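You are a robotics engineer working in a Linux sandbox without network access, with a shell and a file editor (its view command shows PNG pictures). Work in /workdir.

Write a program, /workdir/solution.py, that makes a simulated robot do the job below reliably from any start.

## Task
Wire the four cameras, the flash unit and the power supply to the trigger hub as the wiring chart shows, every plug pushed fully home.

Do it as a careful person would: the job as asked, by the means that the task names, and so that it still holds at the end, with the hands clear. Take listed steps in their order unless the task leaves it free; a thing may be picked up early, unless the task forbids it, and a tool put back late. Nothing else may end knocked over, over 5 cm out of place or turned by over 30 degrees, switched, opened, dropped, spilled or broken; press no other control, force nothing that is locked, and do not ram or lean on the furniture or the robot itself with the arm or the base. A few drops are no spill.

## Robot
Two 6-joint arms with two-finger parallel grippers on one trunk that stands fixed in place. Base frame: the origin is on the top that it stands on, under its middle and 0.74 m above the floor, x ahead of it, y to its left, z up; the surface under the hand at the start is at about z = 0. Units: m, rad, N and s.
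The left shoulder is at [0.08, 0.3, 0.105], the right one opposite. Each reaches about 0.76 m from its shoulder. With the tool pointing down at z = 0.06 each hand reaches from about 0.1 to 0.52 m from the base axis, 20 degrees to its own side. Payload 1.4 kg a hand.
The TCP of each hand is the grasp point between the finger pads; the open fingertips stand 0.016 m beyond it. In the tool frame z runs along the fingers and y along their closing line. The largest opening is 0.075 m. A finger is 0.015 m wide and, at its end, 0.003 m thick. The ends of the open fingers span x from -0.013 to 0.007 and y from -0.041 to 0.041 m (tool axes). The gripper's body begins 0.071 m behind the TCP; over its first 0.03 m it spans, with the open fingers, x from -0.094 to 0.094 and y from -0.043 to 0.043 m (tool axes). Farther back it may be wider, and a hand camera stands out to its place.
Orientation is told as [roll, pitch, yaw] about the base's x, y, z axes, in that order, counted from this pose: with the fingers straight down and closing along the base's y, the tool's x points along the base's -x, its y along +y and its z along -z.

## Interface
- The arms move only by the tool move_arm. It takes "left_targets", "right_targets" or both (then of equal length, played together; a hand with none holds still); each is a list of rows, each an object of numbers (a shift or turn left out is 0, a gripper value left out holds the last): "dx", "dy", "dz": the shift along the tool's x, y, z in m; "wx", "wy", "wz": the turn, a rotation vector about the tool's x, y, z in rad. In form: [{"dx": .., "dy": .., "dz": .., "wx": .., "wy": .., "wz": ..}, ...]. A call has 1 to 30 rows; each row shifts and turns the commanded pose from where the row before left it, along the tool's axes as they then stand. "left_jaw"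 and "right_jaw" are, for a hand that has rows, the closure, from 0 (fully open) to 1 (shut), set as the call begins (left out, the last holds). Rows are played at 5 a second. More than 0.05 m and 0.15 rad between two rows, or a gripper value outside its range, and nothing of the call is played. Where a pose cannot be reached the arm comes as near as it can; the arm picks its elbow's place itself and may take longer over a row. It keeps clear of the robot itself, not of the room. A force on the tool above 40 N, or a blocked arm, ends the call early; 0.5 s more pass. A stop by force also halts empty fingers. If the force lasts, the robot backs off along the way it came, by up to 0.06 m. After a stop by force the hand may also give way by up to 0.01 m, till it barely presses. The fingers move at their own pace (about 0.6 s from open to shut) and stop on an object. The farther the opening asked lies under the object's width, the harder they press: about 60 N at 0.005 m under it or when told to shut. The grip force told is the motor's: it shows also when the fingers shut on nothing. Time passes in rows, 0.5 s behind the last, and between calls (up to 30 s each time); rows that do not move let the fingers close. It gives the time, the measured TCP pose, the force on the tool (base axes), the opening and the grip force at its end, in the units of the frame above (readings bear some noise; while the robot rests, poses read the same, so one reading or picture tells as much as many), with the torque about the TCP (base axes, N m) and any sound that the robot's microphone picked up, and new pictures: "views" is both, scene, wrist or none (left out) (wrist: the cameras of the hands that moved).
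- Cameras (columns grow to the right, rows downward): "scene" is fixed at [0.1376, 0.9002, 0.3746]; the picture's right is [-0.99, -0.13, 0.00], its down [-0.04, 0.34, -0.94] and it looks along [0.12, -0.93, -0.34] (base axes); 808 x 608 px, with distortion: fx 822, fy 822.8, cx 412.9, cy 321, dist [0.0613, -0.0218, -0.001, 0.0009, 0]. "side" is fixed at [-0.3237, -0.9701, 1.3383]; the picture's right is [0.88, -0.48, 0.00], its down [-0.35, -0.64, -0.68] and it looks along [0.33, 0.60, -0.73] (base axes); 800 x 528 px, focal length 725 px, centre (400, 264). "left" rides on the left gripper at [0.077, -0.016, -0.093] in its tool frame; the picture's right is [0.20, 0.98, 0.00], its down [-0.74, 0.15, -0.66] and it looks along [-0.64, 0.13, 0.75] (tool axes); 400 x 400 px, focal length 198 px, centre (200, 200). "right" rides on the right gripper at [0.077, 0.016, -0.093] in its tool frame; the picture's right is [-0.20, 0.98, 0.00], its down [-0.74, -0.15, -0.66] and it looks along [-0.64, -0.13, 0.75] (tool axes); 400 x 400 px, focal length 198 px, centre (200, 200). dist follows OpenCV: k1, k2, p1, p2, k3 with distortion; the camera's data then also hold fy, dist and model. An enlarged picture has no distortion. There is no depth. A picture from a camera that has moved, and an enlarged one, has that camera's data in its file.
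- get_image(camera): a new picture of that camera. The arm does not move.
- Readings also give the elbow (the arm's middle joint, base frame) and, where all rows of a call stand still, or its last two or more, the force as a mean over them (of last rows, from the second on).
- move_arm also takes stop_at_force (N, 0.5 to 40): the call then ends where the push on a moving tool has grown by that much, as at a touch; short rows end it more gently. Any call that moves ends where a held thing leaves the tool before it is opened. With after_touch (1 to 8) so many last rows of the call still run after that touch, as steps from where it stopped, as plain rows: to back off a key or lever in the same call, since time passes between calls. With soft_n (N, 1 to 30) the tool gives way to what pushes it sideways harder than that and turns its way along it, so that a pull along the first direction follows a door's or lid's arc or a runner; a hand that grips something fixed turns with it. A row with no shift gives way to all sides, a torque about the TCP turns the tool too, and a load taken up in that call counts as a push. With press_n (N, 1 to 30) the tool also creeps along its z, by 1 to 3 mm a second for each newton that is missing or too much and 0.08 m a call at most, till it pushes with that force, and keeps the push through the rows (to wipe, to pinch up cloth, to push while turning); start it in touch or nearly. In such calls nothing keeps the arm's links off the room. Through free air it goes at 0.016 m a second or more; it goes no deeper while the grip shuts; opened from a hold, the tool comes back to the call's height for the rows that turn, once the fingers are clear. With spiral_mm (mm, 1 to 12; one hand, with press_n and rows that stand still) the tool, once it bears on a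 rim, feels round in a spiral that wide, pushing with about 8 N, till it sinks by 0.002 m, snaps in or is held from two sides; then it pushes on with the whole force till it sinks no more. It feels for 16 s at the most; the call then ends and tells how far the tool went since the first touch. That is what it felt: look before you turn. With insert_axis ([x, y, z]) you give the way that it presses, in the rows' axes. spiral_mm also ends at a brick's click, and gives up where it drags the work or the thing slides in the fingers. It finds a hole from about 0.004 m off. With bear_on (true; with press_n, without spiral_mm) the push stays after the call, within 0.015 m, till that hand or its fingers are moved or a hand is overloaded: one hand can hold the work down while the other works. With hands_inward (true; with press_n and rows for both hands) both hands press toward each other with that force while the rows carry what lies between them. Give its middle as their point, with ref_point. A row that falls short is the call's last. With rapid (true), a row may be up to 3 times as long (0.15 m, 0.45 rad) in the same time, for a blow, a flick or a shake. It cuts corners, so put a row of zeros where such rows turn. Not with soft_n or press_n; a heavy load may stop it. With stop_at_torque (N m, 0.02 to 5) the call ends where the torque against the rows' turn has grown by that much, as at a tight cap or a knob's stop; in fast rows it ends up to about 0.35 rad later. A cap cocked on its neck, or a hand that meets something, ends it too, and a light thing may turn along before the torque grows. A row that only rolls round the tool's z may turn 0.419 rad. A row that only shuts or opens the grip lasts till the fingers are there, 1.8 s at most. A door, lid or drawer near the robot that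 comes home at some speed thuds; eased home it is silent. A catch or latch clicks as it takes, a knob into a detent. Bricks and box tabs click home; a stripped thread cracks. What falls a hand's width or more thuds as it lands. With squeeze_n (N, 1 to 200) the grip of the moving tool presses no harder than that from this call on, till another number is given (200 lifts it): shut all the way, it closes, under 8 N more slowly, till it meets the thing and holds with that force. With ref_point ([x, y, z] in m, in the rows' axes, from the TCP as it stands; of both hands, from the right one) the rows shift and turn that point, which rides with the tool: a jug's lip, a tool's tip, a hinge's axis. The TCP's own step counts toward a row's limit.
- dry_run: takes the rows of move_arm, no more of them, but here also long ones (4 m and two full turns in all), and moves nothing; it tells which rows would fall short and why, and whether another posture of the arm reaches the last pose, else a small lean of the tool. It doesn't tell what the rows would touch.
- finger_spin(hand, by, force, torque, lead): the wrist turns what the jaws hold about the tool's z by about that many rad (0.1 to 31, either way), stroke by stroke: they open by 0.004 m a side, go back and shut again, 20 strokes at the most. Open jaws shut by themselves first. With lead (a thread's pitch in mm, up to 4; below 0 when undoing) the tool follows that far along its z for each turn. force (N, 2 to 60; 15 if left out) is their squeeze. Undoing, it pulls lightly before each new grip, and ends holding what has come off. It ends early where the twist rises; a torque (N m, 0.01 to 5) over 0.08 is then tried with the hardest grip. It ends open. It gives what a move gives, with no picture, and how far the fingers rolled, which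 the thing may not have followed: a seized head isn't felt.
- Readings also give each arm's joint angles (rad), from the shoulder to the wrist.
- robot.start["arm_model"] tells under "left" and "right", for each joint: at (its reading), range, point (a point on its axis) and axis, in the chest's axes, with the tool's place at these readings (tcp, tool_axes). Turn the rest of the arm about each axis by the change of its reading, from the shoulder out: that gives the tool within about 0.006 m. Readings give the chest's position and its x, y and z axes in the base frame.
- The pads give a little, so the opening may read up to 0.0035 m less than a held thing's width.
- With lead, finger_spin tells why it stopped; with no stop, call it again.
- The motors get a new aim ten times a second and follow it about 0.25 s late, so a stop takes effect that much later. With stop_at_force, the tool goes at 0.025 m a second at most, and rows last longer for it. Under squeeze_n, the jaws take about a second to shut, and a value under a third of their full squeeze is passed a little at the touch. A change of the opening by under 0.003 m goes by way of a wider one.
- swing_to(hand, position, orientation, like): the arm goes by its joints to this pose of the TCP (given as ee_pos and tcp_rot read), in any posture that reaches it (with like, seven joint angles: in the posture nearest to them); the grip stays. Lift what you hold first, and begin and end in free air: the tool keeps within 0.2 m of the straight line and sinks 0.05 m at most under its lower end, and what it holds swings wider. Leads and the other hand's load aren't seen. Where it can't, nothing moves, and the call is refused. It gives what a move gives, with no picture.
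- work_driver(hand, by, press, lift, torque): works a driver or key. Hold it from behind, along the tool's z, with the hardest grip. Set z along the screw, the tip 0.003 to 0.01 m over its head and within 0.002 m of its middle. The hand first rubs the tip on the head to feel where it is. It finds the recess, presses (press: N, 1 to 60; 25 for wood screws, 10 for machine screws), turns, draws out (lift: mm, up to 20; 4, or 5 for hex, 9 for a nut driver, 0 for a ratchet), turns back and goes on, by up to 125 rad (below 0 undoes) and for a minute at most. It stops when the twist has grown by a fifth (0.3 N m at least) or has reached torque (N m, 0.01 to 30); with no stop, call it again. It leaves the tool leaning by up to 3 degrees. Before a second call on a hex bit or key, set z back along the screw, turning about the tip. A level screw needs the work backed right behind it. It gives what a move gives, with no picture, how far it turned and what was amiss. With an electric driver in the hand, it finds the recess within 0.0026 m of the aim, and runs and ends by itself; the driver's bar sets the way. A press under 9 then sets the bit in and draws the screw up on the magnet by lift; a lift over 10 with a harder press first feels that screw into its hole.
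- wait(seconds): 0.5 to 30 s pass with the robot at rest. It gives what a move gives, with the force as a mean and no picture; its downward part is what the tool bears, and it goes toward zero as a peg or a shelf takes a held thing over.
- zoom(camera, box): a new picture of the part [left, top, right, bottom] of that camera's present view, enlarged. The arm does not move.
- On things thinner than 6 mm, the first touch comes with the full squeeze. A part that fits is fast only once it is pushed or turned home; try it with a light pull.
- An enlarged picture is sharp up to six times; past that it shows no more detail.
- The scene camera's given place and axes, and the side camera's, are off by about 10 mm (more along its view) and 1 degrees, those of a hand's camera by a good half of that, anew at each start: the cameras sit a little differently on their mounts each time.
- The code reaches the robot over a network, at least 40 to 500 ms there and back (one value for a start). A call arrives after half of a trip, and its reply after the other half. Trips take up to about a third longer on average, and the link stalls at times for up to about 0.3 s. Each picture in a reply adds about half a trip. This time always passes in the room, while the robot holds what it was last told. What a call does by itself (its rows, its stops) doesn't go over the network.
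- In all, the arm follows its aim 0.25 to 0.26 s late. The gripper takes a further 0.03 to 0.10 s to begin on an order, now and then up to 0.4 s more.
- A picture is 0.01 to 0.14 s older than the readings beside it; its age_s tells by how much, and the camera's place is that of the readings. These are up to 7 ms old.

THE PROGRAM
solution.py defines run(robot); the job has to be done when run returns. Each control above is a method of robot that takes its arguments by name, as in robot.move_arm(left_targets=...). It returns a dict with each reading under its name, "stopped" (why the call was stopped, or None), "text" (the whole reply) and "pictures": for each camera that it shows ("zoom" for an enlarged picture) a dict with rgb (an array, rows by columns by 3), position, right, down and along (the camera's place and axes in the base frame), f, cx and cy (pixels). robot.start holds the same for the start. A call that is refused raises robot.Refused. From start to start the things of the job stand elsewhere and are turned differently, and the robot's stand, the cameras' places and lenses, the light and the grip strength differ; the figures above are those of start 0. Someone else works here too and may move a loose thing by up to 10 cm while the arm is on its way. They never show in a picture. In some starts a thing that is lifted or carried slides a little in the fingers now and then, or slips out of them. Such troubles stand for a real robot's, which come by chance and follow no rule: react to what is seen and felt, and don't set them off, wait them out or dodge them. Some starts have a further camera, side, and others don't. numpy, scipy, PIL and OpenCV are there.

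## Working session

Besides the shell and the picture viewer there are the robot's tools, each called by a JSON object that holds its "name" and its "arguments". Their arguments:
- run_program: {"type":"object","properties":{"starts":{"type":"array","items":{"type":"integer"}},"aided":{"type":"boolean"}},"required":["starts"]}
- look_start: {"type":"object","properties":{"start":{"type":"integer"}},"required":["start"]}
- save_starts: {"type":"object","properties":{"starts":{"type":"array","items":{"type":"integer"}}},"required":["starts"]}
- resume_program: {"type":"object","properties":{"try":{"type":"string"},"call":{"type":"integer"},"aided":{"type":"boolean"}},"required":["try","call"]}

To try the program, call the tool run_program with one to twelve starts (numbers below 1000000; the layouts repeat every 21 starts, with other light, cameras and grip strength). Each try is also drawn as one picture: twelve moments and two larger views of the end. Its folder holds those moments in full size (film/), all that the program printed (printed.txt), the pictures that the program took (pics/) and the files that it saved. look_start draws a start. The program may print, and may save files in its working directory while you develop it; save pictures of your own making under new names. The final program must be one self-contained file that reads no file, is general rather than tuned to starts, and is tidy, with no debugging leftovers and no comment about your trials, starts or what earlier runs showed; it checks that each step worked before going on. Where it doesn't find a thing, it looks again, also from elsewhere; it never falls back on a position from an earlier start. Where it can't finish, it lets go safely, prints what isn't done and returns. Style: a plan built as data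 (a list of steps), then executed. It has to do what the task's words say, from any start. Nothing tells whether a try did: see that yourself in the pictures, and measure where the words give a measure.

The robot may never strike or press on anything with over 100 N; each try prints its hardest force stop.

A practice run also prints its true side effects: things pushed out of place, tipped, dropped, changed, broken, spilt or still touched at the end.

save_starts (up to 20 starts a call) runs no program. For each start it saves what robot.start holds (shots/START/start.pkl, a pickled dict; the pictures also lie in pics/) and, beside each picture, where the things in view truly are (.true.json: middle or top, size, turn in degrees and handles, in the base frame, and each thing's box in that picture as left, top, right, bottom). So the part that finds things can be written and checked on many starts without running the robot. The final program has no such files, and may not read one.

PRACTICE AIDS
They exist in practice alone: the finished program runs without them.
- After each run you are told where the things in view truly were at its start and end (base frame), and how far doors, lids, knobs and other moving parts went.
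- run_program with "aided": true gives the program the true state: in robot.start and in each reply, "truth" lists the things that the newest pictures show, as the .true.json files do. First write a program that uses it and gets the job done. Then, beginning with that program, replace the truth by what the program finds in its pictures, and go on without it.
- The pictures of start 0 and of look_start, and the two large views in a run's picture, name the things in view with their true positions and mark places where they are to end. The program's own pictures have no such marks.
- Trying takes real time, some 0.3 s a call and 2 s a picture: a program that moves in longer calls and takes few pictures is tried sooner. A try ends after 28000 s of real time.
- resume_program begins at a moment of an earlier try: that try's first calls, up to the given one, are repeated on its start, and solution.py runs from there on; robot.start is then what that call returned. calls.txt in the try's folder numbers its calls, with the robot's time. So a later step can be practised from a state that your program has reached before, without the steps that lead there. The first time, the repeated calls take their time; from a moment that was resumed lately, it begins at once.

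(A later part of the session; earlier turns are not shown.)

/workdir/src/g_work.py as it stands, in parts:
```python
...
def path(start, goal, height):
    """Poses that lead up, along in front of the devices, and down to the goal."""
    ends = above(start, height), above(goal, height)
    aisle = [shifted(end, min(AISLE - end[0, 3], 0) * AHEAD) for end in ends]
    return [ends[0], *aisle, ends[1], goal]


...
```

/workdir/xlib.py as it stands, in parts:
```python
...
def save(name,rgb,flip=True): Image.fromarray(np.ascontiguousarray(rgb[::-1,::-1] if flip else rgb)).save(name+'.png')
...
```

View /workdir/v/a.png

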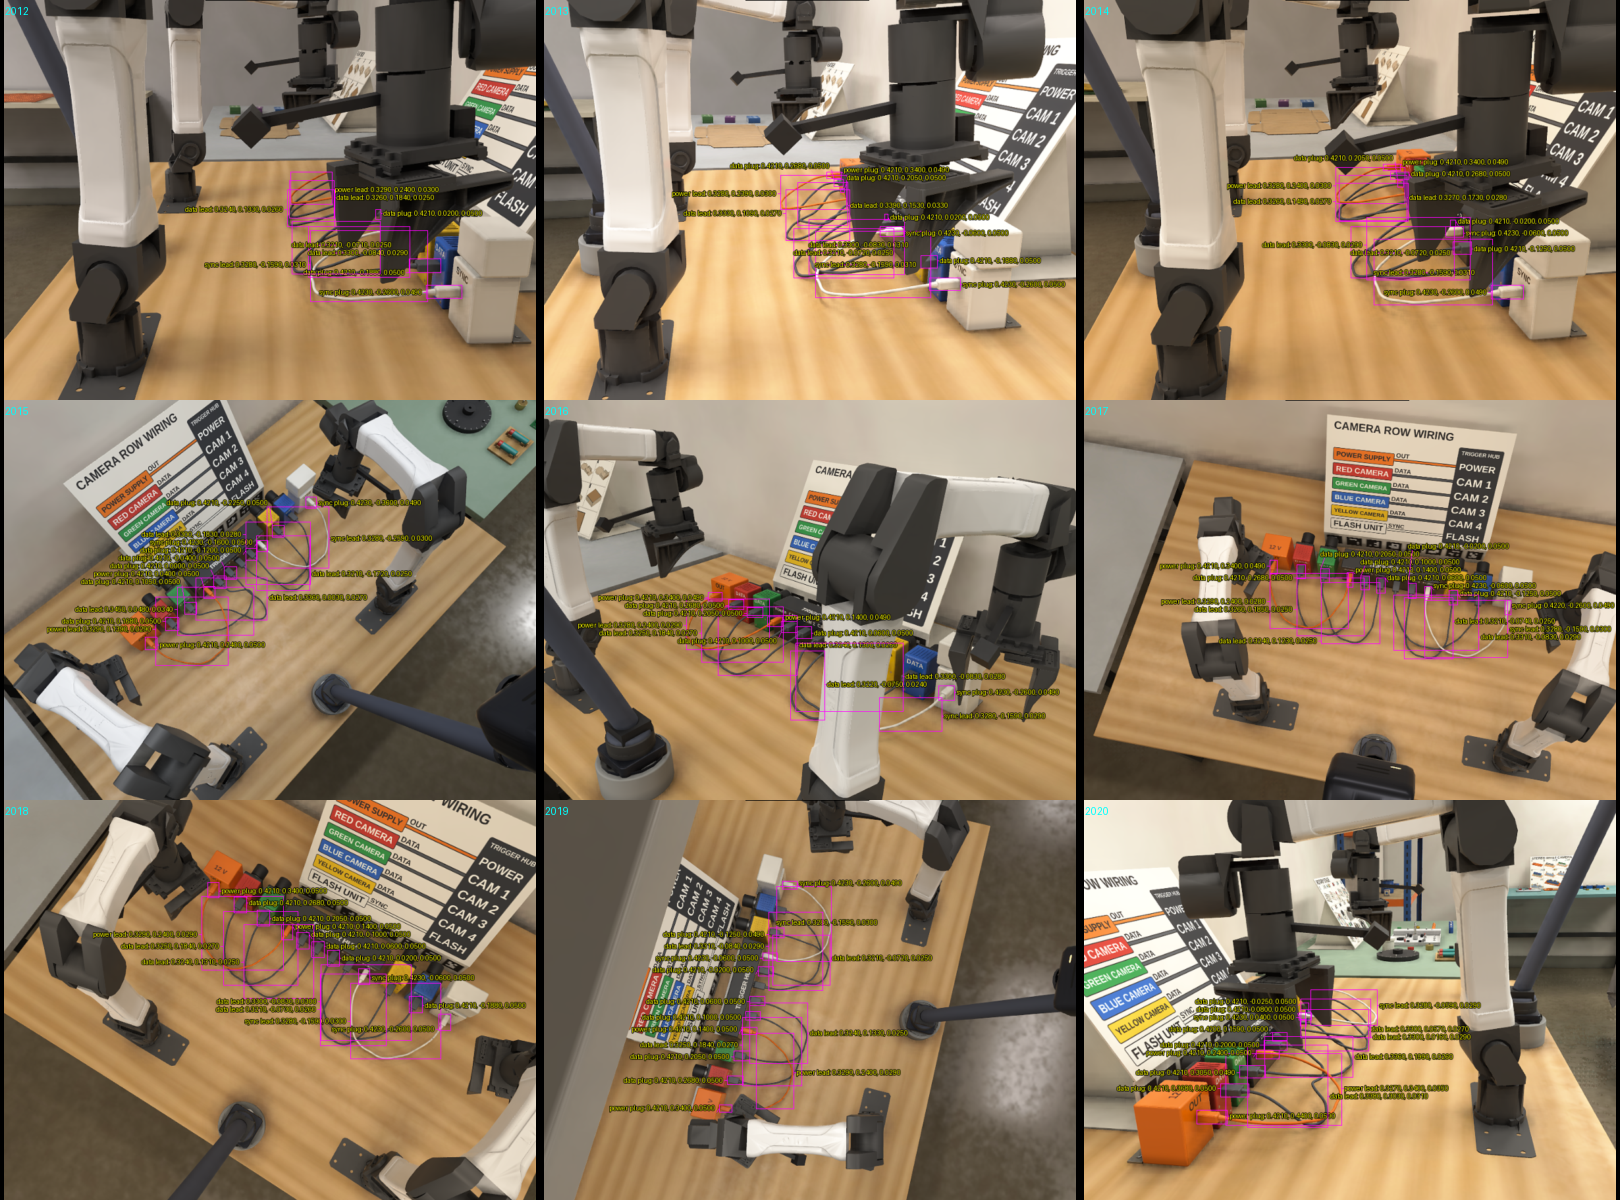

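{"name": "run_program", "arguments": {"starts": [2999,3000,3001,3002,3003,3004,3005,3006,3007,3008], "aided": false}}

```text
start 2999: the program ran to its end; ended at 1309 s after 751 calls; force stops 0; side effects: none; picture: runs/044_start2999/film.png
truly, at the start (base frame, m): power lead middle [0.224, 0.394, 0.003]; power plug middle [0.333, 0.39, 0.006], turned -110.0 degrees; power plug middle [0.31, 0.326, 0.006], turned -110.0 degrees; sync lead middle [0.227, -0.32, 0.003]; sync plug middle [0.317, -0.254, 0.006], turned -71.0 degrees; sync plug middle [0.339, -0.318, 0.006], turned -71.0 degrees; data lead middle [0.249, 0.259, 0.003]; data plug middle [0.359, 0.256, 0.006], turned -110.0 degrees; data plug middle [0.336, 0.192, 0.006], turned -110.0 degrees; data lead middle [0.275, 0.094, 0.003]; data plug middle [0.379, 0.13, 0.006], turned -89.0 degrees; data plug middle [0.38, 0.062, 0.006], turned -89.0 degrees; data lead middle [0.22, 0.019, 0.004]; data plug middle [0.331, 0.021, 0.006], turned -104.0 degrees; data plug middle [0.31, -0.042, 0.006], turned -109.0 degrees; data lead middle [0.23, -0.099, 0.003]
truly, at the end (base frame, m): power lead middle [0.329, 0.24, 0.029]; power plug middle [0.421, 0.34, 0.049], turned -91.0 degrees; power plug middle [0.421, 0.14, 0.05], turned -90.0 degrees; sync lead middle [0.328, -0.16, 0.031]; sync plug middle [0.423, -0.06, 0.05], turned -90.0 degrees; sync plug middle [0.423, -0.26, 0.05], turned -90.0 degrees; data lead middle [0.326, 0.184, 0.025]; data plug middle [0.421, 0.268, 0.05], turned -90.0 degrees; data plug middle [0.421, 0.1, 0.05], turned -90.0 degrees; data lead middle [0.324, 0.132, 0.026]; data plug middle [0.421, 0.205, 0.05], turned -90.0 degrees; data plug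 middle [0.421, 0.06, 0.05], turned -90.0 degrees; data lead middle [0.331, -0.084, 0.029]; data plug middle [0.421, 0.02, 0.05], turned -90.0 degrees; data plug middle [0.421, -0.188, 0.05], turned -90.0 degrees; data lead middle [0.321, -0.071, 0.025]
plug in one end of the lead of the red camera: the left arm stopped: stopped in row 9 (left hand): the held thing left the tool; the commanded pose is now the measured one
All six leads are plugged in.

start 3000: the program ran to its end; ended at 1351 s after 726 calls; force stops 0; side effects: none; picture: runs/044_start3000/film.png
truly, at the start (base frame, m): power lead middle [0.208, 0.405, 0.003]; power plug middle [0.316, 0.384, 0.006], turned -119.0 degrees; power plug middle [0.283, 0.325, 0.006], turned -119.0 degrees; sync lead middle [0.327, -0.35, 0.003]; sync plug middle [0.403, -0.268, 0.006], turned -61.0 degrees; sync plug middle [0.437, -0.327, 0.006], turned -61.0 degrees; data lead middle [0.199, 0.272, 0.003]; data plug middle [0.305, 0.244, 0.006], turned -123.0 degrees; data plug middle [0.268, 0.187, 0.006], turned -123.0 degrees; data lead middle [0.289, 0.157, 0.003]; data plug middle [0.396, 0.196, 0.006], turned -125.0 degrees; data plug middle [0.357, 0.14, 0.006], turned -125.0 degrees; data lead middle [0.265, -0.076, 0.004]; data plug middle [0.332, 0.011, 0.006], turned -54.0 degrees; data plug middle [0.37, -0.045, 0.006], turned -55.0 degrees; data lead middle [0.273, -0.155, 0.004]
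truly, at the end (base frame, m): power lead middle [0.328, 0.239, 0.029]; power plug middle [0.421, 0.34, 0.049], turned -90.0 degrees; power plug middle [0.421, 0.14, 0.049], turned -90.0 degrees; sync lead middle [0.328, -0.16, 0.031]; sync plug middle [0.423, -0.06, 0.05], turned -90.0 degrees; sync plug middle [0.423, -0.26, 0.049], turned -91.0 degrees; data lead middle [0.34, 0.152, 0.033]; data plug middle [0.421, 0.268, 0.05], turned -89.0 degrees; data plug middle [0.421, 0.1, 0.05], turned -90.0 degrees; data lead middle [0.333, 0.109, 0.027]; data plug middle [0.421, 0.205, 0.05], turned -90.0 degrees; data plug middle [0.421, 0.06, 0.05], turned -90.0 degrees; data lead middle [0.33, -0.083, 0.031]; data plug middle [0.421, 0.02, 0.05], turned -90.0 degrees; data plug middle [0.421, -0.188, 0.049], turned -90.0 degrees; data lead middle [0.321, -0.073, 0.025]
All six leads are plugged in.

start 3001: the program ran to its end; ended at 1386 s after 718 calls; force stops 0; side effects: none; picture: runs/044_start3001/film.png
truly, at the start (base frame, m): power lead middle [0.273, 0.349, 0.003]; power plug middle [0.38, 0.376, 0.006], turned -94.0 degrees; power plug middle [0.375, 0.308, 0.006], turned -94.0 degrees; sync lead middle [0.183, -0.255, 0.003]; sync plug middle [0.295, -0.244, 0.006], turned -102.0 degrees; sync plug middle [0.28, -0.311, 0.006], turned -102.0 degrees; data lead middle [0.194, 0.249, 0.004]; data plug middle [0.303, 0.253, 0.006], turned -106.0 degrees; data plug middle [0.286, 0.188, 0.006], turned -107.0 degrees; data lead middle [0.267, 0.179, 0.003]; data plug middle [0.376, 0.191, 0.006], turned -102.0 degrees; data plug middle [0.361, 0.124, 0.006], turned -102.0 degrees; data lead middle [0.283, 0.02, 0.003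]; data plug middle [0.386, 0.057, 0.006], turned -89.0 degrees; data plug middle [0.388, -0.011, 0.006], turned -89.0 degrees; data lead middle [0.179, -0.119, 0.003]
truly, at the end (base frame, m): power lead middle [0.328, 0.24, 0.031]; power plug middle [0.421, 0.34, 0.049], turned -90.0 degrees; power plug middle [0.421, 0.14, 0.05], turned -90.0 degrees; sync lead middle [0.328, -0.159, 0.03]; sync plug middle [0.423, -0.06, 0.05], turned -90.0 degrees; sync plug middle [0.422, -0.26, 0.049], turned -91.0 degrees; data lead middle [0.327, 0.172, 0.028]; data plug middle [0.421, 0.268, 0.05], turned -90.0 degrees; data plug middle [0.421, 0.1, 0.05], turned -90.0 degrees; data lead middle [0.326, 0.149, 0.026]; data plug middle [0.421, 0.205, 0.05], turned -90.0 degrees; data plug middle [0.421, 0.06, 0.05], turned -90.0 degrees; data lead middle [0.321, -0.073, 0.025]; data plug middle [0.421, -0.02, 0.05], turned -90.0 degrees; data plug middle [0.421, -0.125, 0.05], turned -90.0 degrees; data lead middle [0.33, -0.083, 0.029]
All six leads are plugged in.

start 3002: the program ran to its end; ended at 1269 s after 666 calls; force stops 0; side effects: none; picture: runs/044_start3002/film.png
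truly, at the start (base frame, m): power lead middle [0.229, 0.239, 0.003]; power plug middle [0.338, 0.258, 0.006], turned -98.0 degrees; power plug middle [0.328, 0.191, 0.006], turned -98.0 degrees; sync lead middle [0.291, -0.424, 0.003]; sync plug middle [0.39, -0.372, 0.006], turned -80.0 degrees; sync plug middle [0.402, -0.439, 0.006], turned -80.0 degrees; data lead middle [0.17, 0.096, 0.003]; data plug middle [0.277, 0.074, 0.006], turned -120.0 degrees; data plug middle [0.243, 0.015, 0.006], turned -120.0 degrees; data lead middle [0.278, 0.042, 0.003]; data plug middle [0.38, 0.097, 0.006], turned -118.0 degrees; data plug middle [0.348, 0.037, 0.006], turned -119.0 degrees; data lead middle [0.28, -0.068, 0.003]; data plug middle [0.385, -0.034, 0.006], turned -90.0 degrees; data plug middle [0.384, -0.102, 0.006], turned -90.0 degrees; data lead middle [0.239, -0.205, 0.003]
truly, at the end (base frame, m): power lead middle [0.329, 0.139, 0.029]; power plug middle [0.421, 0.24, 0.05], turned -90.0 degrees; power plug middle [0.421, 0.04, 0.05], turned -90.0 degrees; sync lead middle [0.328, -0.259, 0.03]; sync plug middle [0.423, -0.16, 0.05], turned -90.0 degrees; sync plug middle [0.423, -0.36, 0.05], turned -90.0 degrees; data lead middle [0.344, 0.049, 0.033]; data plug middle [0.421, 0.168, 0.05], turned -89.0 degrees; data plug middle [0.421, 0.0, 0.05], turned -90.0 degrees; data lead middle [0.336, 0.004, 0.027]; data plug middle [0.421, 0.105, 0.05], turned -90.0 degrees; data plug middle [0.421, -0.04, 0.05], turned -90.0 degrees; data lead middle [0.321, -0.172, 0.025]; data plug middle [0.421, -0.12, 0.05], turned -90.0 degrees; data plug middle [0.421, -0.225, 0.05], turned -90.0 degrees; data lead middle [0.33, -0.183, 0.029]
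All six leads are plugged in.

start 3003: the program ran to its end; ended at 1146 s after 648 calls; force stops 0; side effects: none; picture: runs/044_start3003/film.png
truly, at the start (base frame, m): power lead middle [0.245, 0.35, 0.003]; power plug middle [0.329, 0.421, 0.006], turned -68.0 degrees; power plug middle [0.355, 0.358, 0.006], turned -68.0 degrees; sync lead middle [0.253, -0.32, 0.003]; sync plug middle [0.356, -0.275, 0.006], turned -84.0 degrees; sync plug middle [0.362, -0.343, 0.006], turned -84.0 degrees; data lead middle [0.176, 0.259, 0.003]; data plug middle [0.284, 0.237, 0.006], turned -120.0 degrees; data plug middle [0.25, 0.178, 0.006], turned -120.0 degrees; data lead middle [0.216, 0.138, 0.003]; data plug middle [0.327, 0.121, 0.006], turned -122.0 degrees; data plug middle [0.291, 0.063, 0.006], turned -122.0 degrees; data lead middle [0.279, 0.052, 0.003]; data plug middle [0.387, 0.037, 0.006], turned -116.0 degrees; data plug middle [0.358, -0.024, 0.006], turned -116.0 degrees; data lead middle [0.256, -0.184, 0.003]
truly, at the end (base frame, m): power lead middle [0.328, 0.24, 0.029]; power plug middle [0.421, 0.34, 0.049], turned -90.0 degrees; power plug middle [0.421, 0.14, 0.05], turned -90.0 degrees; sync lead middle [0.328, -0.159, 0.029]; sync plug middle [0.423, -0.06, 0.05], turned -90.0 degrees; sync plug middle [0.423, -0.26, 0.049], turned -91.0 degrees; data lead middle [0.325, 0.184, 0.027]; data plug middle [0.421, 0.268, 0.05], turned -90.0 degrees; data plug middle [0.421, 0.1, 0.05], turned -90.0 degrees; data lead middle [0.324, 0.126, 0.026]; data plug middle [0.421, 0.205, 0.05], turned -90.0 degrees; data plug middle [0.421, 0.06, 0.05], turned -90.0 degrees; data lead middle [0.322, -0.074, 0.024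]; data plug middle [0.421, -0.02, 0.05], turned -90.0 degrees; data plug middle [0.421, -0.125, 0.049], turned -90.0 degrees; data lead middle [0.331, -0.084, 0.028]
All six leads are plugged in.

start 3004: the program ran to its end; ended at 1488 s after 802 calls; force stops 0; side effects: none; picture: runs/044_start3004/film.png
truly, at the start (base frame, m): power lead middle [0.277, 0.259, 0.004]; power plug middle [0.384, 0.283, 0.006], turned -95.0 degrees; power plug middle [0.377, 0.216, 0.006], turned -95.0 degrees; sync lead middle [0.196, -0.233, 0.003]; sync plug middle [0.307, -0.251, 0.006], turned -117.0 degrees; sync plug middle [0.276, -0.312, 0.006], turned -117.0 degrees; data lead middle [0.211, 0.23, 0.003]; data plug middle [0.319, 0.252, 0.006], turned -97.0 degrees; data plug middle [0.311, 0.185, 0.006], turned -97.0 degrees; data lead middle [0.285, 0.14, 0.003]; data plug middle [0.399, 0.138, 0.006], turned -116.0 degrees; data plug middle [0.369, 0.077, 0.006], turned -116.0 degrees; data lead middle [0.224, -0.013, 0.005]; data plug middle [0.334, 0.017, 0.006], turned -94.0 degrees; data plug middle [0.322, -0.049, 0.006], turned -91.0 degrees; data lead middle [0.198, -0.104, 0.004]
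truly, at the end (base frame, m): power lead middle [0.328, 0.241, 0.03]; power plug middle [0.421, 0.34, 0.05], turned -90.0 degrees; power plug middle [0.421, 0.14, 0.05], turned -90.0 degrees; sync lead middle [0.328, -0.159, 0.031]; sync plug middle [0.423, -0.06, 0.05], turned -90.0 degrees; sync plug middle [0.423, -0.26, 0.05], turned -91.0 degrees; data lead middle [0.326, 0.183, 0.025]; data plug middle [0.421, 0.268, 0.05], turned -90.0 degrees; data plug middle [0.421, 0.1, 0.05], turned -90.0 degrees; data lead middle [0.324, 0.124, 0.026]; data plug middle [0.421, 0.205, 0.05], turned -90.0 degrees; data plug middle [0.421, 0.06, 0.05], turned -90.0 degrees; data lead middle [0.321, -0.073, 0.025]; data plug middle [0.421, -0.02, 0.049], turned -90.0 degrees; data plug middle [0.421, -0.125, 0.05], turned -90.0 degrees; data lead middle [0.33, -0.083, 0.029]
All six leads are plugged in.

start 3005: the program ran to its end; ended at 1137 s after 653 calls; force stops 0; side effects: none; picture: runs/044_start3005/film.png
truly, at the start (base frame, m): power lead middle [0.273, 0.405, 0.003]; power plug middle [0.382, 0.396, 0.006], turned -113.0 degrees; power plug middle [0.355, 0.334, 0.006], turned -113.0 degrees; sync lead middle [0.305, -0.397, 0.003]; sync plug middle [0.366, -0.304, 0.006], turned -51.0 degrees; sync plug middle [0.409, -0.357, 0.006], turned -51.0 degrees; data lead middle [0.231, 0.227, 0.003]; data plug middle [0.328, 0.278, 0.006], turned -80.0 degrees; data plug middle [0.34, 0.211, 0.006], turned -80.0 degrees; data lead middle [0.266, 0.056, 0.003]; data plug middle [0.347, 0.131, 0.006], turned -65.0 degrees; data plug middle [0.375, 0.069, 0.006], turned -65.0 degrees; data lead middle [0.241, -0.06, 0.003];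 data plug middle [0.331, 0.001, 0.006], turned -74.0 degrees; data plug middle [0.35, -0.064, 0.006], turned -74.0 degrees; data lead middle [0.213, -0.195, 0.003]
truly, at the end (base frame, m): power lead middle [0.329, 0.24, 0.029]; power plug middle [0.421, 0.34, 0.049], turned -90.0 degrees; power plug middle [0.421, 0.14, 0.05], turned -90.0 degrees; sync lead middle [0.327, -0.159, 0.03]; sync plug middle [0.423, -0.06, 0.05], turned -90.0 degrees; sync plug middle [0.422, -0.26, 0.049], turned -90.0 degrees; data lead middle [0.325, 0.184, 0.027]; data plug middle [0.421, 0.268, 0.05], turned -90.0 degrees; data plug middle [0.421, 0.1, 0.05], turned -90.0 degrees; data lead middle [0.324, 0.131, 0.025]; data plug middle [0.421, 0.205, 0.05], turned -90.0 degrees; data plug middle [0.421, 0.06, 0.05], turned -90.0 degrees; data lead middle [0.33, -0.083, 0.03]; data plug middle [0.421, 0.02, 0.05], turned -90.0 degrees; data plug middle [0.421, -0.188, 0.05], turned -90.0 degrees; data lead middle [0.321, -0.073, 0.026]
All six leads are plugged in.

start 3006: the program ran to its end; ended at 1346 s after 736 calls; force stops 0; side effects: none; picture: runs/044_start3006/film.png
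truly, at the start (base frame, m): power lead middle [0.342, 0.419, 0.003]; power plug middle [0.446, 0.455, 0.006], turned -89.0 degrees; power plug middle [0.447, 0.387, 0.006], turned -89.0 degrees; sync lead middle [0.233, -0.321, 0.003]; sync plug middle [0.329, -0.263, 0.006], turned -76.0 degrees; sync plug middle [0.345, -0.329, 0.006], turned -76.0 degrees; data lead middle [0.277, 0.152, 0.004]; data plug middle [0.34, 0.241, 0.006], turned -54.0 degrees; data plug middle [0.38, 0.186, 0.006], turned -53.0 degrees; data lead middle [0.256, 0.117, 0.004]; data plug middle [0.364, 0.115, 0.006], turned -109.0 degrees; data plug middle [0.345, 0.054, 0.006], turned -109.0 degrees; data lead middle [0.307, 0.038, 0.003]; data plug middle [0.411, 0.072, 0.006], turned -90.0 degrees; data plug middle [0.411, 0.004, 0.006], turned -90.0 degrees; data lead middle [0.261, -0.165, 0.003]
truly, at the end (base frame, m): power lead middle [0.329, 0.24, 0.029]; power plug middle [0.421, 0.34, 0.049], turned -90.0 degrees; power plug middle [0.421, 0.14, 0.05], turned -90.0 degrees; sync lead middle [0.328, -0.159, 0.03]; sync plug middle [0.423, -0.06, 0.05], turned -90.0 degrees; sync plug middle [0.423, -0.26, 0.049], turned -91.0 degrees; data lead middle [0.325, 0.184, 0.027]; data plug middle [0.421, 0.268, 0.05], turned -90.0 degrees; data plug middle [0.421, 0.1, 0.05], turned -90.0 degrees; data lead middle [0.324, 0.133, 0.025]; data plug middle [0.421, 0.205, 0.05], turned -90.0 degrees; data plug middle [0.421, 0.06, 0.05], turned -90.0 degrees; data lead middle [0.321, -0.072, 0.025]; data plug middle [0.421, -0.02, 0.05], turned -90.0 degrees; data plug middle [0.421, -0.125, 0.049], turned -90.0 degrees; data lead middle [0.331, -0.084, 0.029]
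plug in the other end of the lead of the blue camera: the right arm stopped: stopped in row 9 (right hand): the held thing left the tool; the commanded pose is now the measured one
All six leads are plugged in.

start 3007: the program ran to its end; ended at 1363 s after 795 calls; force stops 0; side effects: none; picture: runs/044_start3007/film.png
truly, at the start (base frame, m): power lead middle [0.228, 0.423, 0.003]; power plug middle [0.334, 0.394, 0.006], turned -124.0 degrees; power plug middle [0.296, 0.337, 0.006], turned -122.0 degrees; sync lead middle [0.261, -0.239, 0.003]; sync plug middle [0.36, -0.187, 0.006], turned -80.0 degrees; sync plug middle [0.371, -0.254, 0.006], turned -80.0 degrees; data lead middle [0.287, 0.327, 0.003]; data plug middle [0.395, 0.342, 0.006], turned -101.0 degrees; data plug middle [0.383, 0.275, 0.006], turned -100.0 degrees; data lead middle [0.23, 0.153, 0.004]; data plug middle [0.31, 0.23, 0.006], turned -64.0 degrees; data plug middle [0.338, 0.167, 0.006], turned -63.0 degrees; data lead middle [0.266, 0.09, 0.004]; data plug middle [0.373, 0.118, 0.006], turned -94.0 degrees; data plug middle [0.368, 0.051, 0.006], turned -94.0 degrees; data lead middle [0.207, -0.057, 0.003]
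truly, at the end (base frame, m): power lead middle [0.332, 0.323, 0.03]; power plug middle [0.421, 0.439, 0.049], turned -87.0 degrees; power plug middle [0.42, 0.24, 0.049], turned -89.0 degrees; sync lead middle [0.328, -0.059, 0.03]; sync plug middle [0.423, 0.04, 0.05], turned -90.0 degrees; sync plug middle [0.423, -0.16, 0.049], turned -90.0 degrees; data lead middle [0.327, 0.295, 0.025]; data plug middle [0.421, 0.368, 0.05], turned -90.0 degrees; data plug middle [0.421, 0.2, 0.05], turned -90.0 degrees; data lead middle [0.335, 0.2, 0.031]; data plug middle [0.421, 0.305, 0.05], turned -90.0 degrees; data plug middle [0.421, 0.16, 0.05], turned -90.0 degrees; data lead middle [0.329, 0.058, 0.03]; data plug middle [0.421, 0.08, 0.05], turned -91.0 degrees; data plug middle [0.421, -0.025, 0.05], turned -90.0 degrees; data lead middle [0.33, 0.016, 0.031]
All six leads are plugged in.

start 3008: the program ran to its end; ended at 1231 s after 746 calls; force stops 0; side effects: none; picture: runs/044_start3008/film.png
truly, at the start (base frame, m): power lead middle [0.205, 0.285, 0.004]; power plug middle [0.309, 0.32, 0.006], turned -91.0 degrees; power plug middle [0.31, 0.251, 0.006], turned -90.0 degrees; sync lead middle [0.249, -0.243, 0.003]; sync plug middle [0.361, -0.246, 0.006], turned -109.0 degrees; sync plug middle [0.338, -0.31, 0.006], turned -109.0 degrees; data lead middle [0.294, 0.229, 0.003]; data plug middle [0.403, 0.24, 0.006], turned -102.0 degrees; data plug middle [0.389, 0.174, 0.006], turned -102.0 degrees; data lead middle [0.238, 0.144, 0.03]; data plug middle [0.352, 0.147, 0.009], turned -20.0 degrees; data plug middle [0.291, 0.058, 0.012], turned -52.0 degrees; data lead middle [0.248, 0.029, 0.003]; data plug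 middle [0.353, -0.004, 0.006], turned -124.0 degrees; data plug middle [0.313, -0.058, 0.006], turned -126.0 degrees; data lead middle [0.303, -0.155, 0.003]
truly, at the end (base frame, m): power lead middle [0.328, 0.24, 0.029]; power plug middle [0.421, 0.34, 0.049], turned -90.0 degrees; power plug middle [0.421, 0.14, 0.05], turned -90.0 degrees; sync lead middle [0.328, -0.159, 0.031]; sync plug middle [0.423, -0.06, 0.05], turned -90.0 degrees; sync plug middle [0.423, -0.26, 0.05], turned -91.0 degrees; data lead middle [0.325, 0.186, 0.025]; data plug middle [0.421, 0.268, 0.05], turned -90.0 degrees; data plug middle [0.42, 0.1, 0.049], turned -92.0 degrees; data lead middle [0.324, 0.136, 0.025]; data plug middle [0.421, 0.205, 0.05], turned -90.0 degrees; data plug middle [0.421, 0.06, 0.05], turned -91.0 degrees; data lead middle [0.33, -0.083, 0.029]; data plug middle [0.421, 0.02, 0.05], turned -90.0 degrees; data plug middle [0.421, -0.188, 0.05], turned -90.0 degrees; data lead middle [0.321, -0.074, 0.026]
All six leads are plugged in.
```

```bash
cd /workdir && md5sum solution.py old/final_042.py && cat u83.py && rm -f v/a.png v/b.png; python u83.py 044 0 5 v/a.png; python u83.py 044 5 10 v/b.png; ls -la v/a.png v/b.png
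```

```text
5c8fdd6423b83163b1a70e235237811f  solution.py
5c8fdd6423b83163b1a70e235237811f  old/final_042.py
import sys,glob,os,numpy as np
from PIL import Image, ImageDraw
run=sys.argv[1]; ds=sorted(glob.glob(f'runs/{run}_start*')); a,b=int(sys.argv[2]),int(sys.argv[3]); ds=ds[a:b]
n=6; S=250
M=Image.new('RGB',(n*S,len(ds)*S))
for r,d in enumerate(ds):
    fs=sorted(glob.glob(d+'/pics/*_zoom.png'),key=lambda f:int(os.path.basename(f).split('_')[0]))[-n:]
    for c,f in enumerate(fs):
        im=np.asarray(Image.open(f).convert('RGB').resize((S,S),Image.LANCZOS))/255.
        im=Image.fromarray((255*im**0.6).astype(np.uint8)); ImageDraw.Draw(im).text((3,3),d.split('start')[1]+' '+os.path.basename(f)[:4],fill=(255,0,255)); M.paste(im,(c*S,r*S))
M.save(sys.argv[4])
-rw-r--r-- 1 agent agent 2279505 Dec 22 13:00 v/a.png
-rw-r--r-- 1 agent agent 2208662 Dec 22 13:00 v/b.png
```

View /workdir/v/a.png

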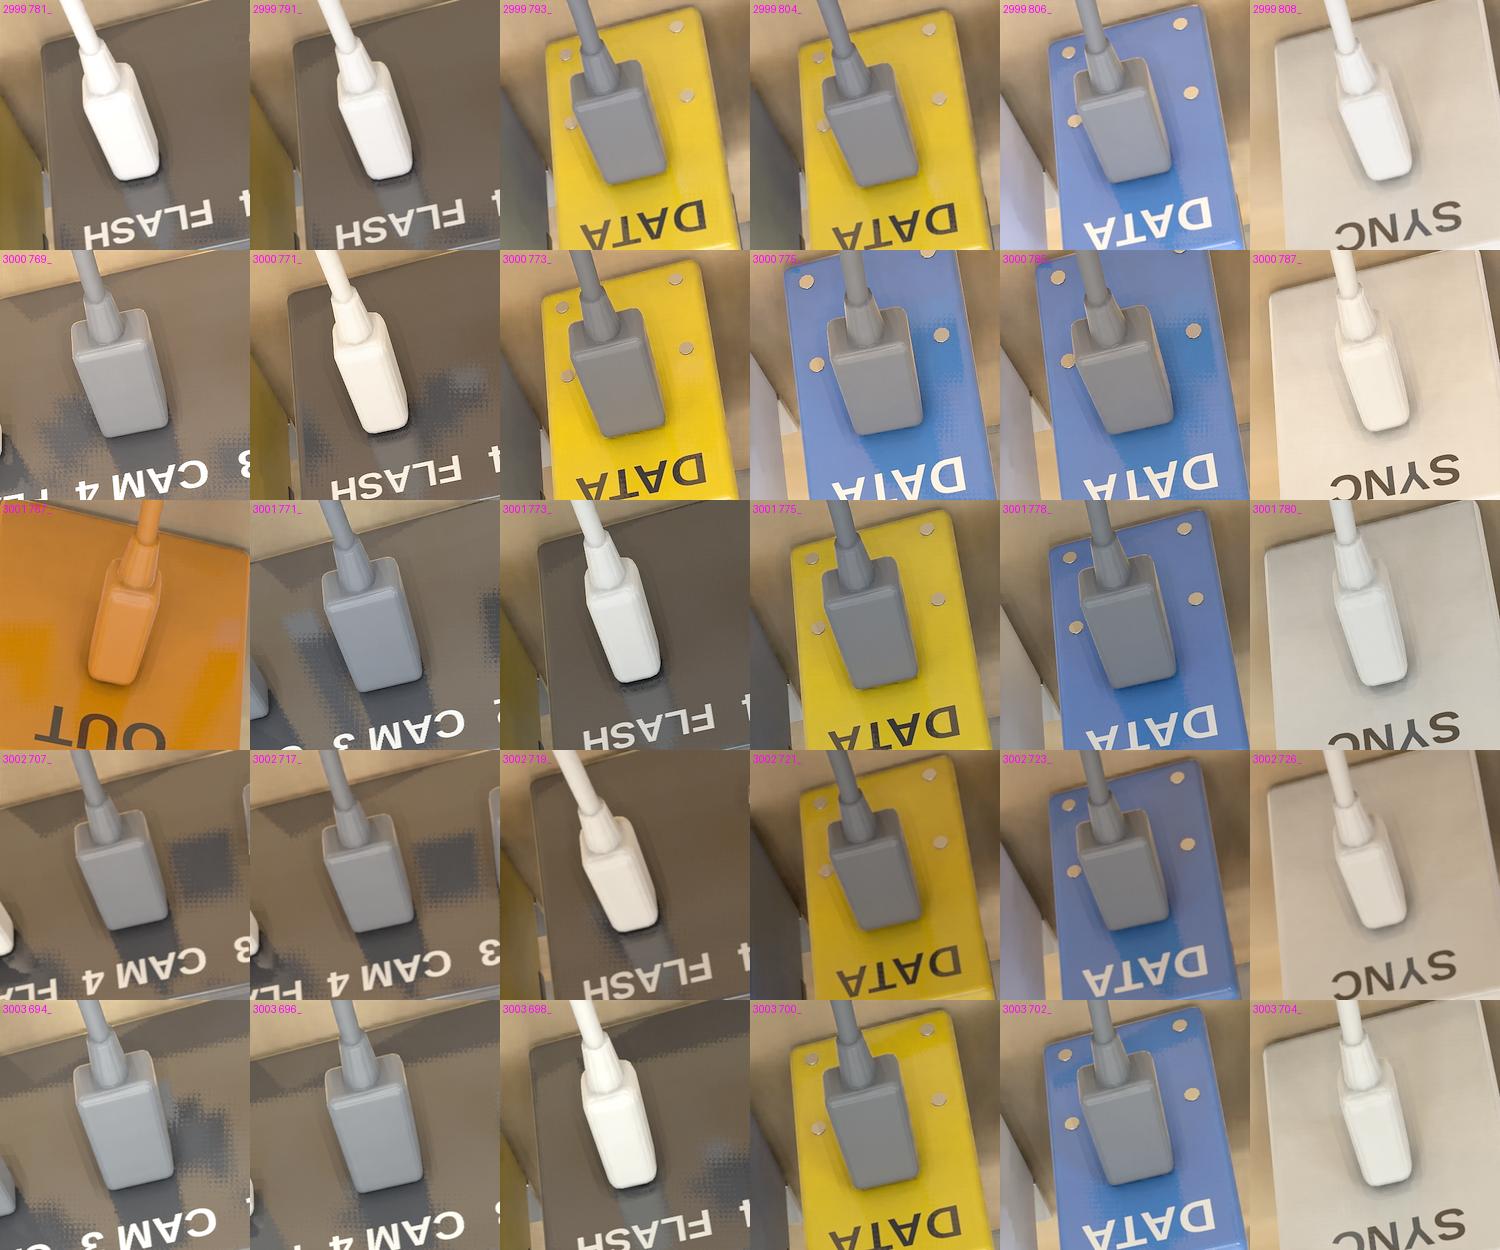

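View /workdir/v/b.png

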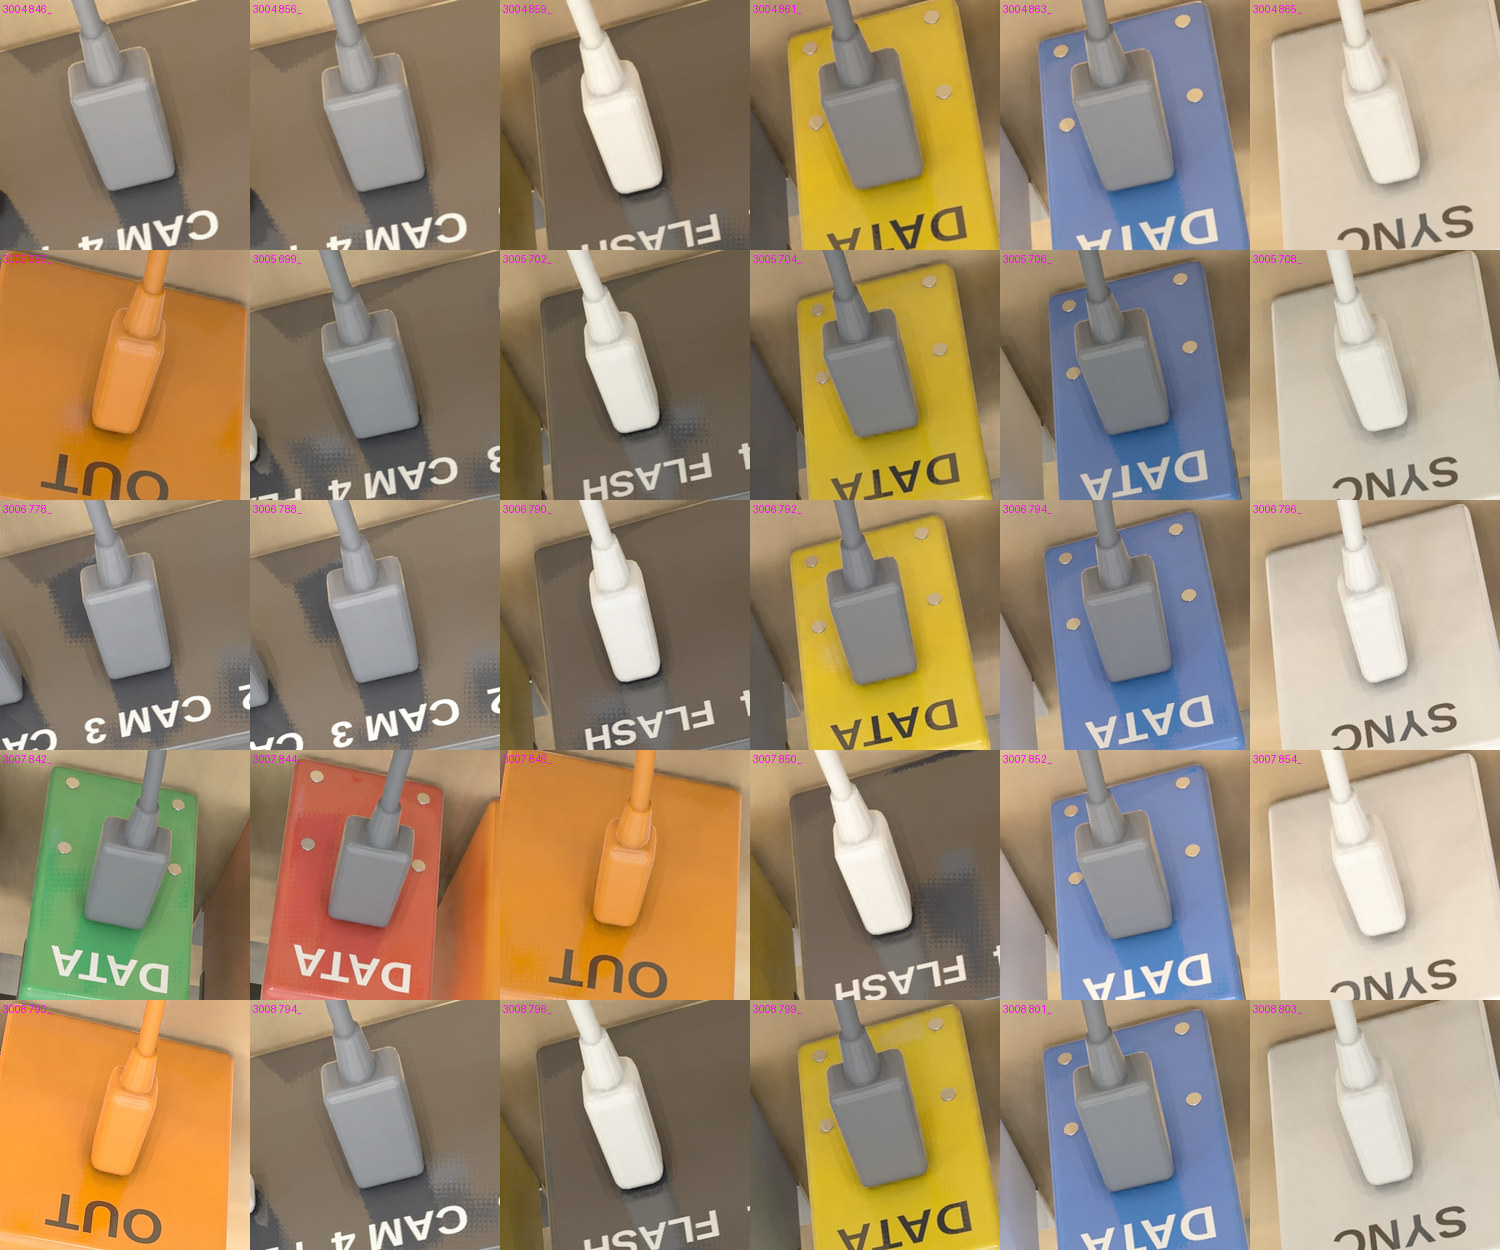

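```bash
cd /workdir && cat > u84.py <<'EOF'
import sys,glob,os,numpy as np
from PIL import Image, ImageDraw
run=sys.argv[1]; ds=sorted(glob.glob(f'runs/{run}_start*')); a,b=int(sys.argv[2]),int(sys.argv[3]); ds=ds[a:b]
n=9; S=200
M=Image.new('RGB',(n*S,len(ds)*S))
for r,d in enumerate(ds):
    fs=sorted(glob.glob(d+'/pics/*_zoom.png'),key=lambda f:int(os.path.basename(f).split('_')[0]))[-n-6:-6]
    for c,f in enumerate(fs):
        im=np.asarray(Image.open(f).convert('RGB').resize((S,S),Image.LANCZOS))/255.
        im=Image.fromarray((255*im**0.6).astype(np.uint8)); ImageDraw.Draw(im).text((3,3),d.split('start')[1]+' '+os.path.basename(f)[:4],fill=(255,0,255)); M.paste(im,(c*S,r*S))
M.save(sys.argv[4])
EOF
rm -f v/c.png v/d.png; python u84.py 044 0 5 v/c.png; python u84.py 044 5 10 v/d.png
for d in runs/044_start*; do echo "== $d"; cat $d/printed.txt; done; ls runs/044_start3007
```

```text
== runs/044_start2999
plug in one end of the lead of the red camera: the left arm stopped: stopped in row 9 (left hand): the held thing left the tool; the commanded pose is now the measured one
All six leads are plugged in.
== runs/044_start3000
All six leads are plugged in.
== runs/044_start3001
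All six leads are plugged in.
== runs/044_start3002
All six leads are plugged in.
== runs/044_start3003
All six leads are plugged in.
== runs/044_start3004
All six leads are plugged in.
== runs/044_start3005
All six leads are plugged in.
== runs/044_start3006
plug in the other end of the lead of the blue camera: the right arm stopped: stopped in row 9 (right hand): the held thing left the tool; the commanded pose is now the measured one
All six leads are plugged in.
== runs/044_start3007
All six leads are plugged in.
== runs/044_start3008
All six leads are plugged in.
calls.txt
film
film.png
pics
printed.txt
solution.py
```

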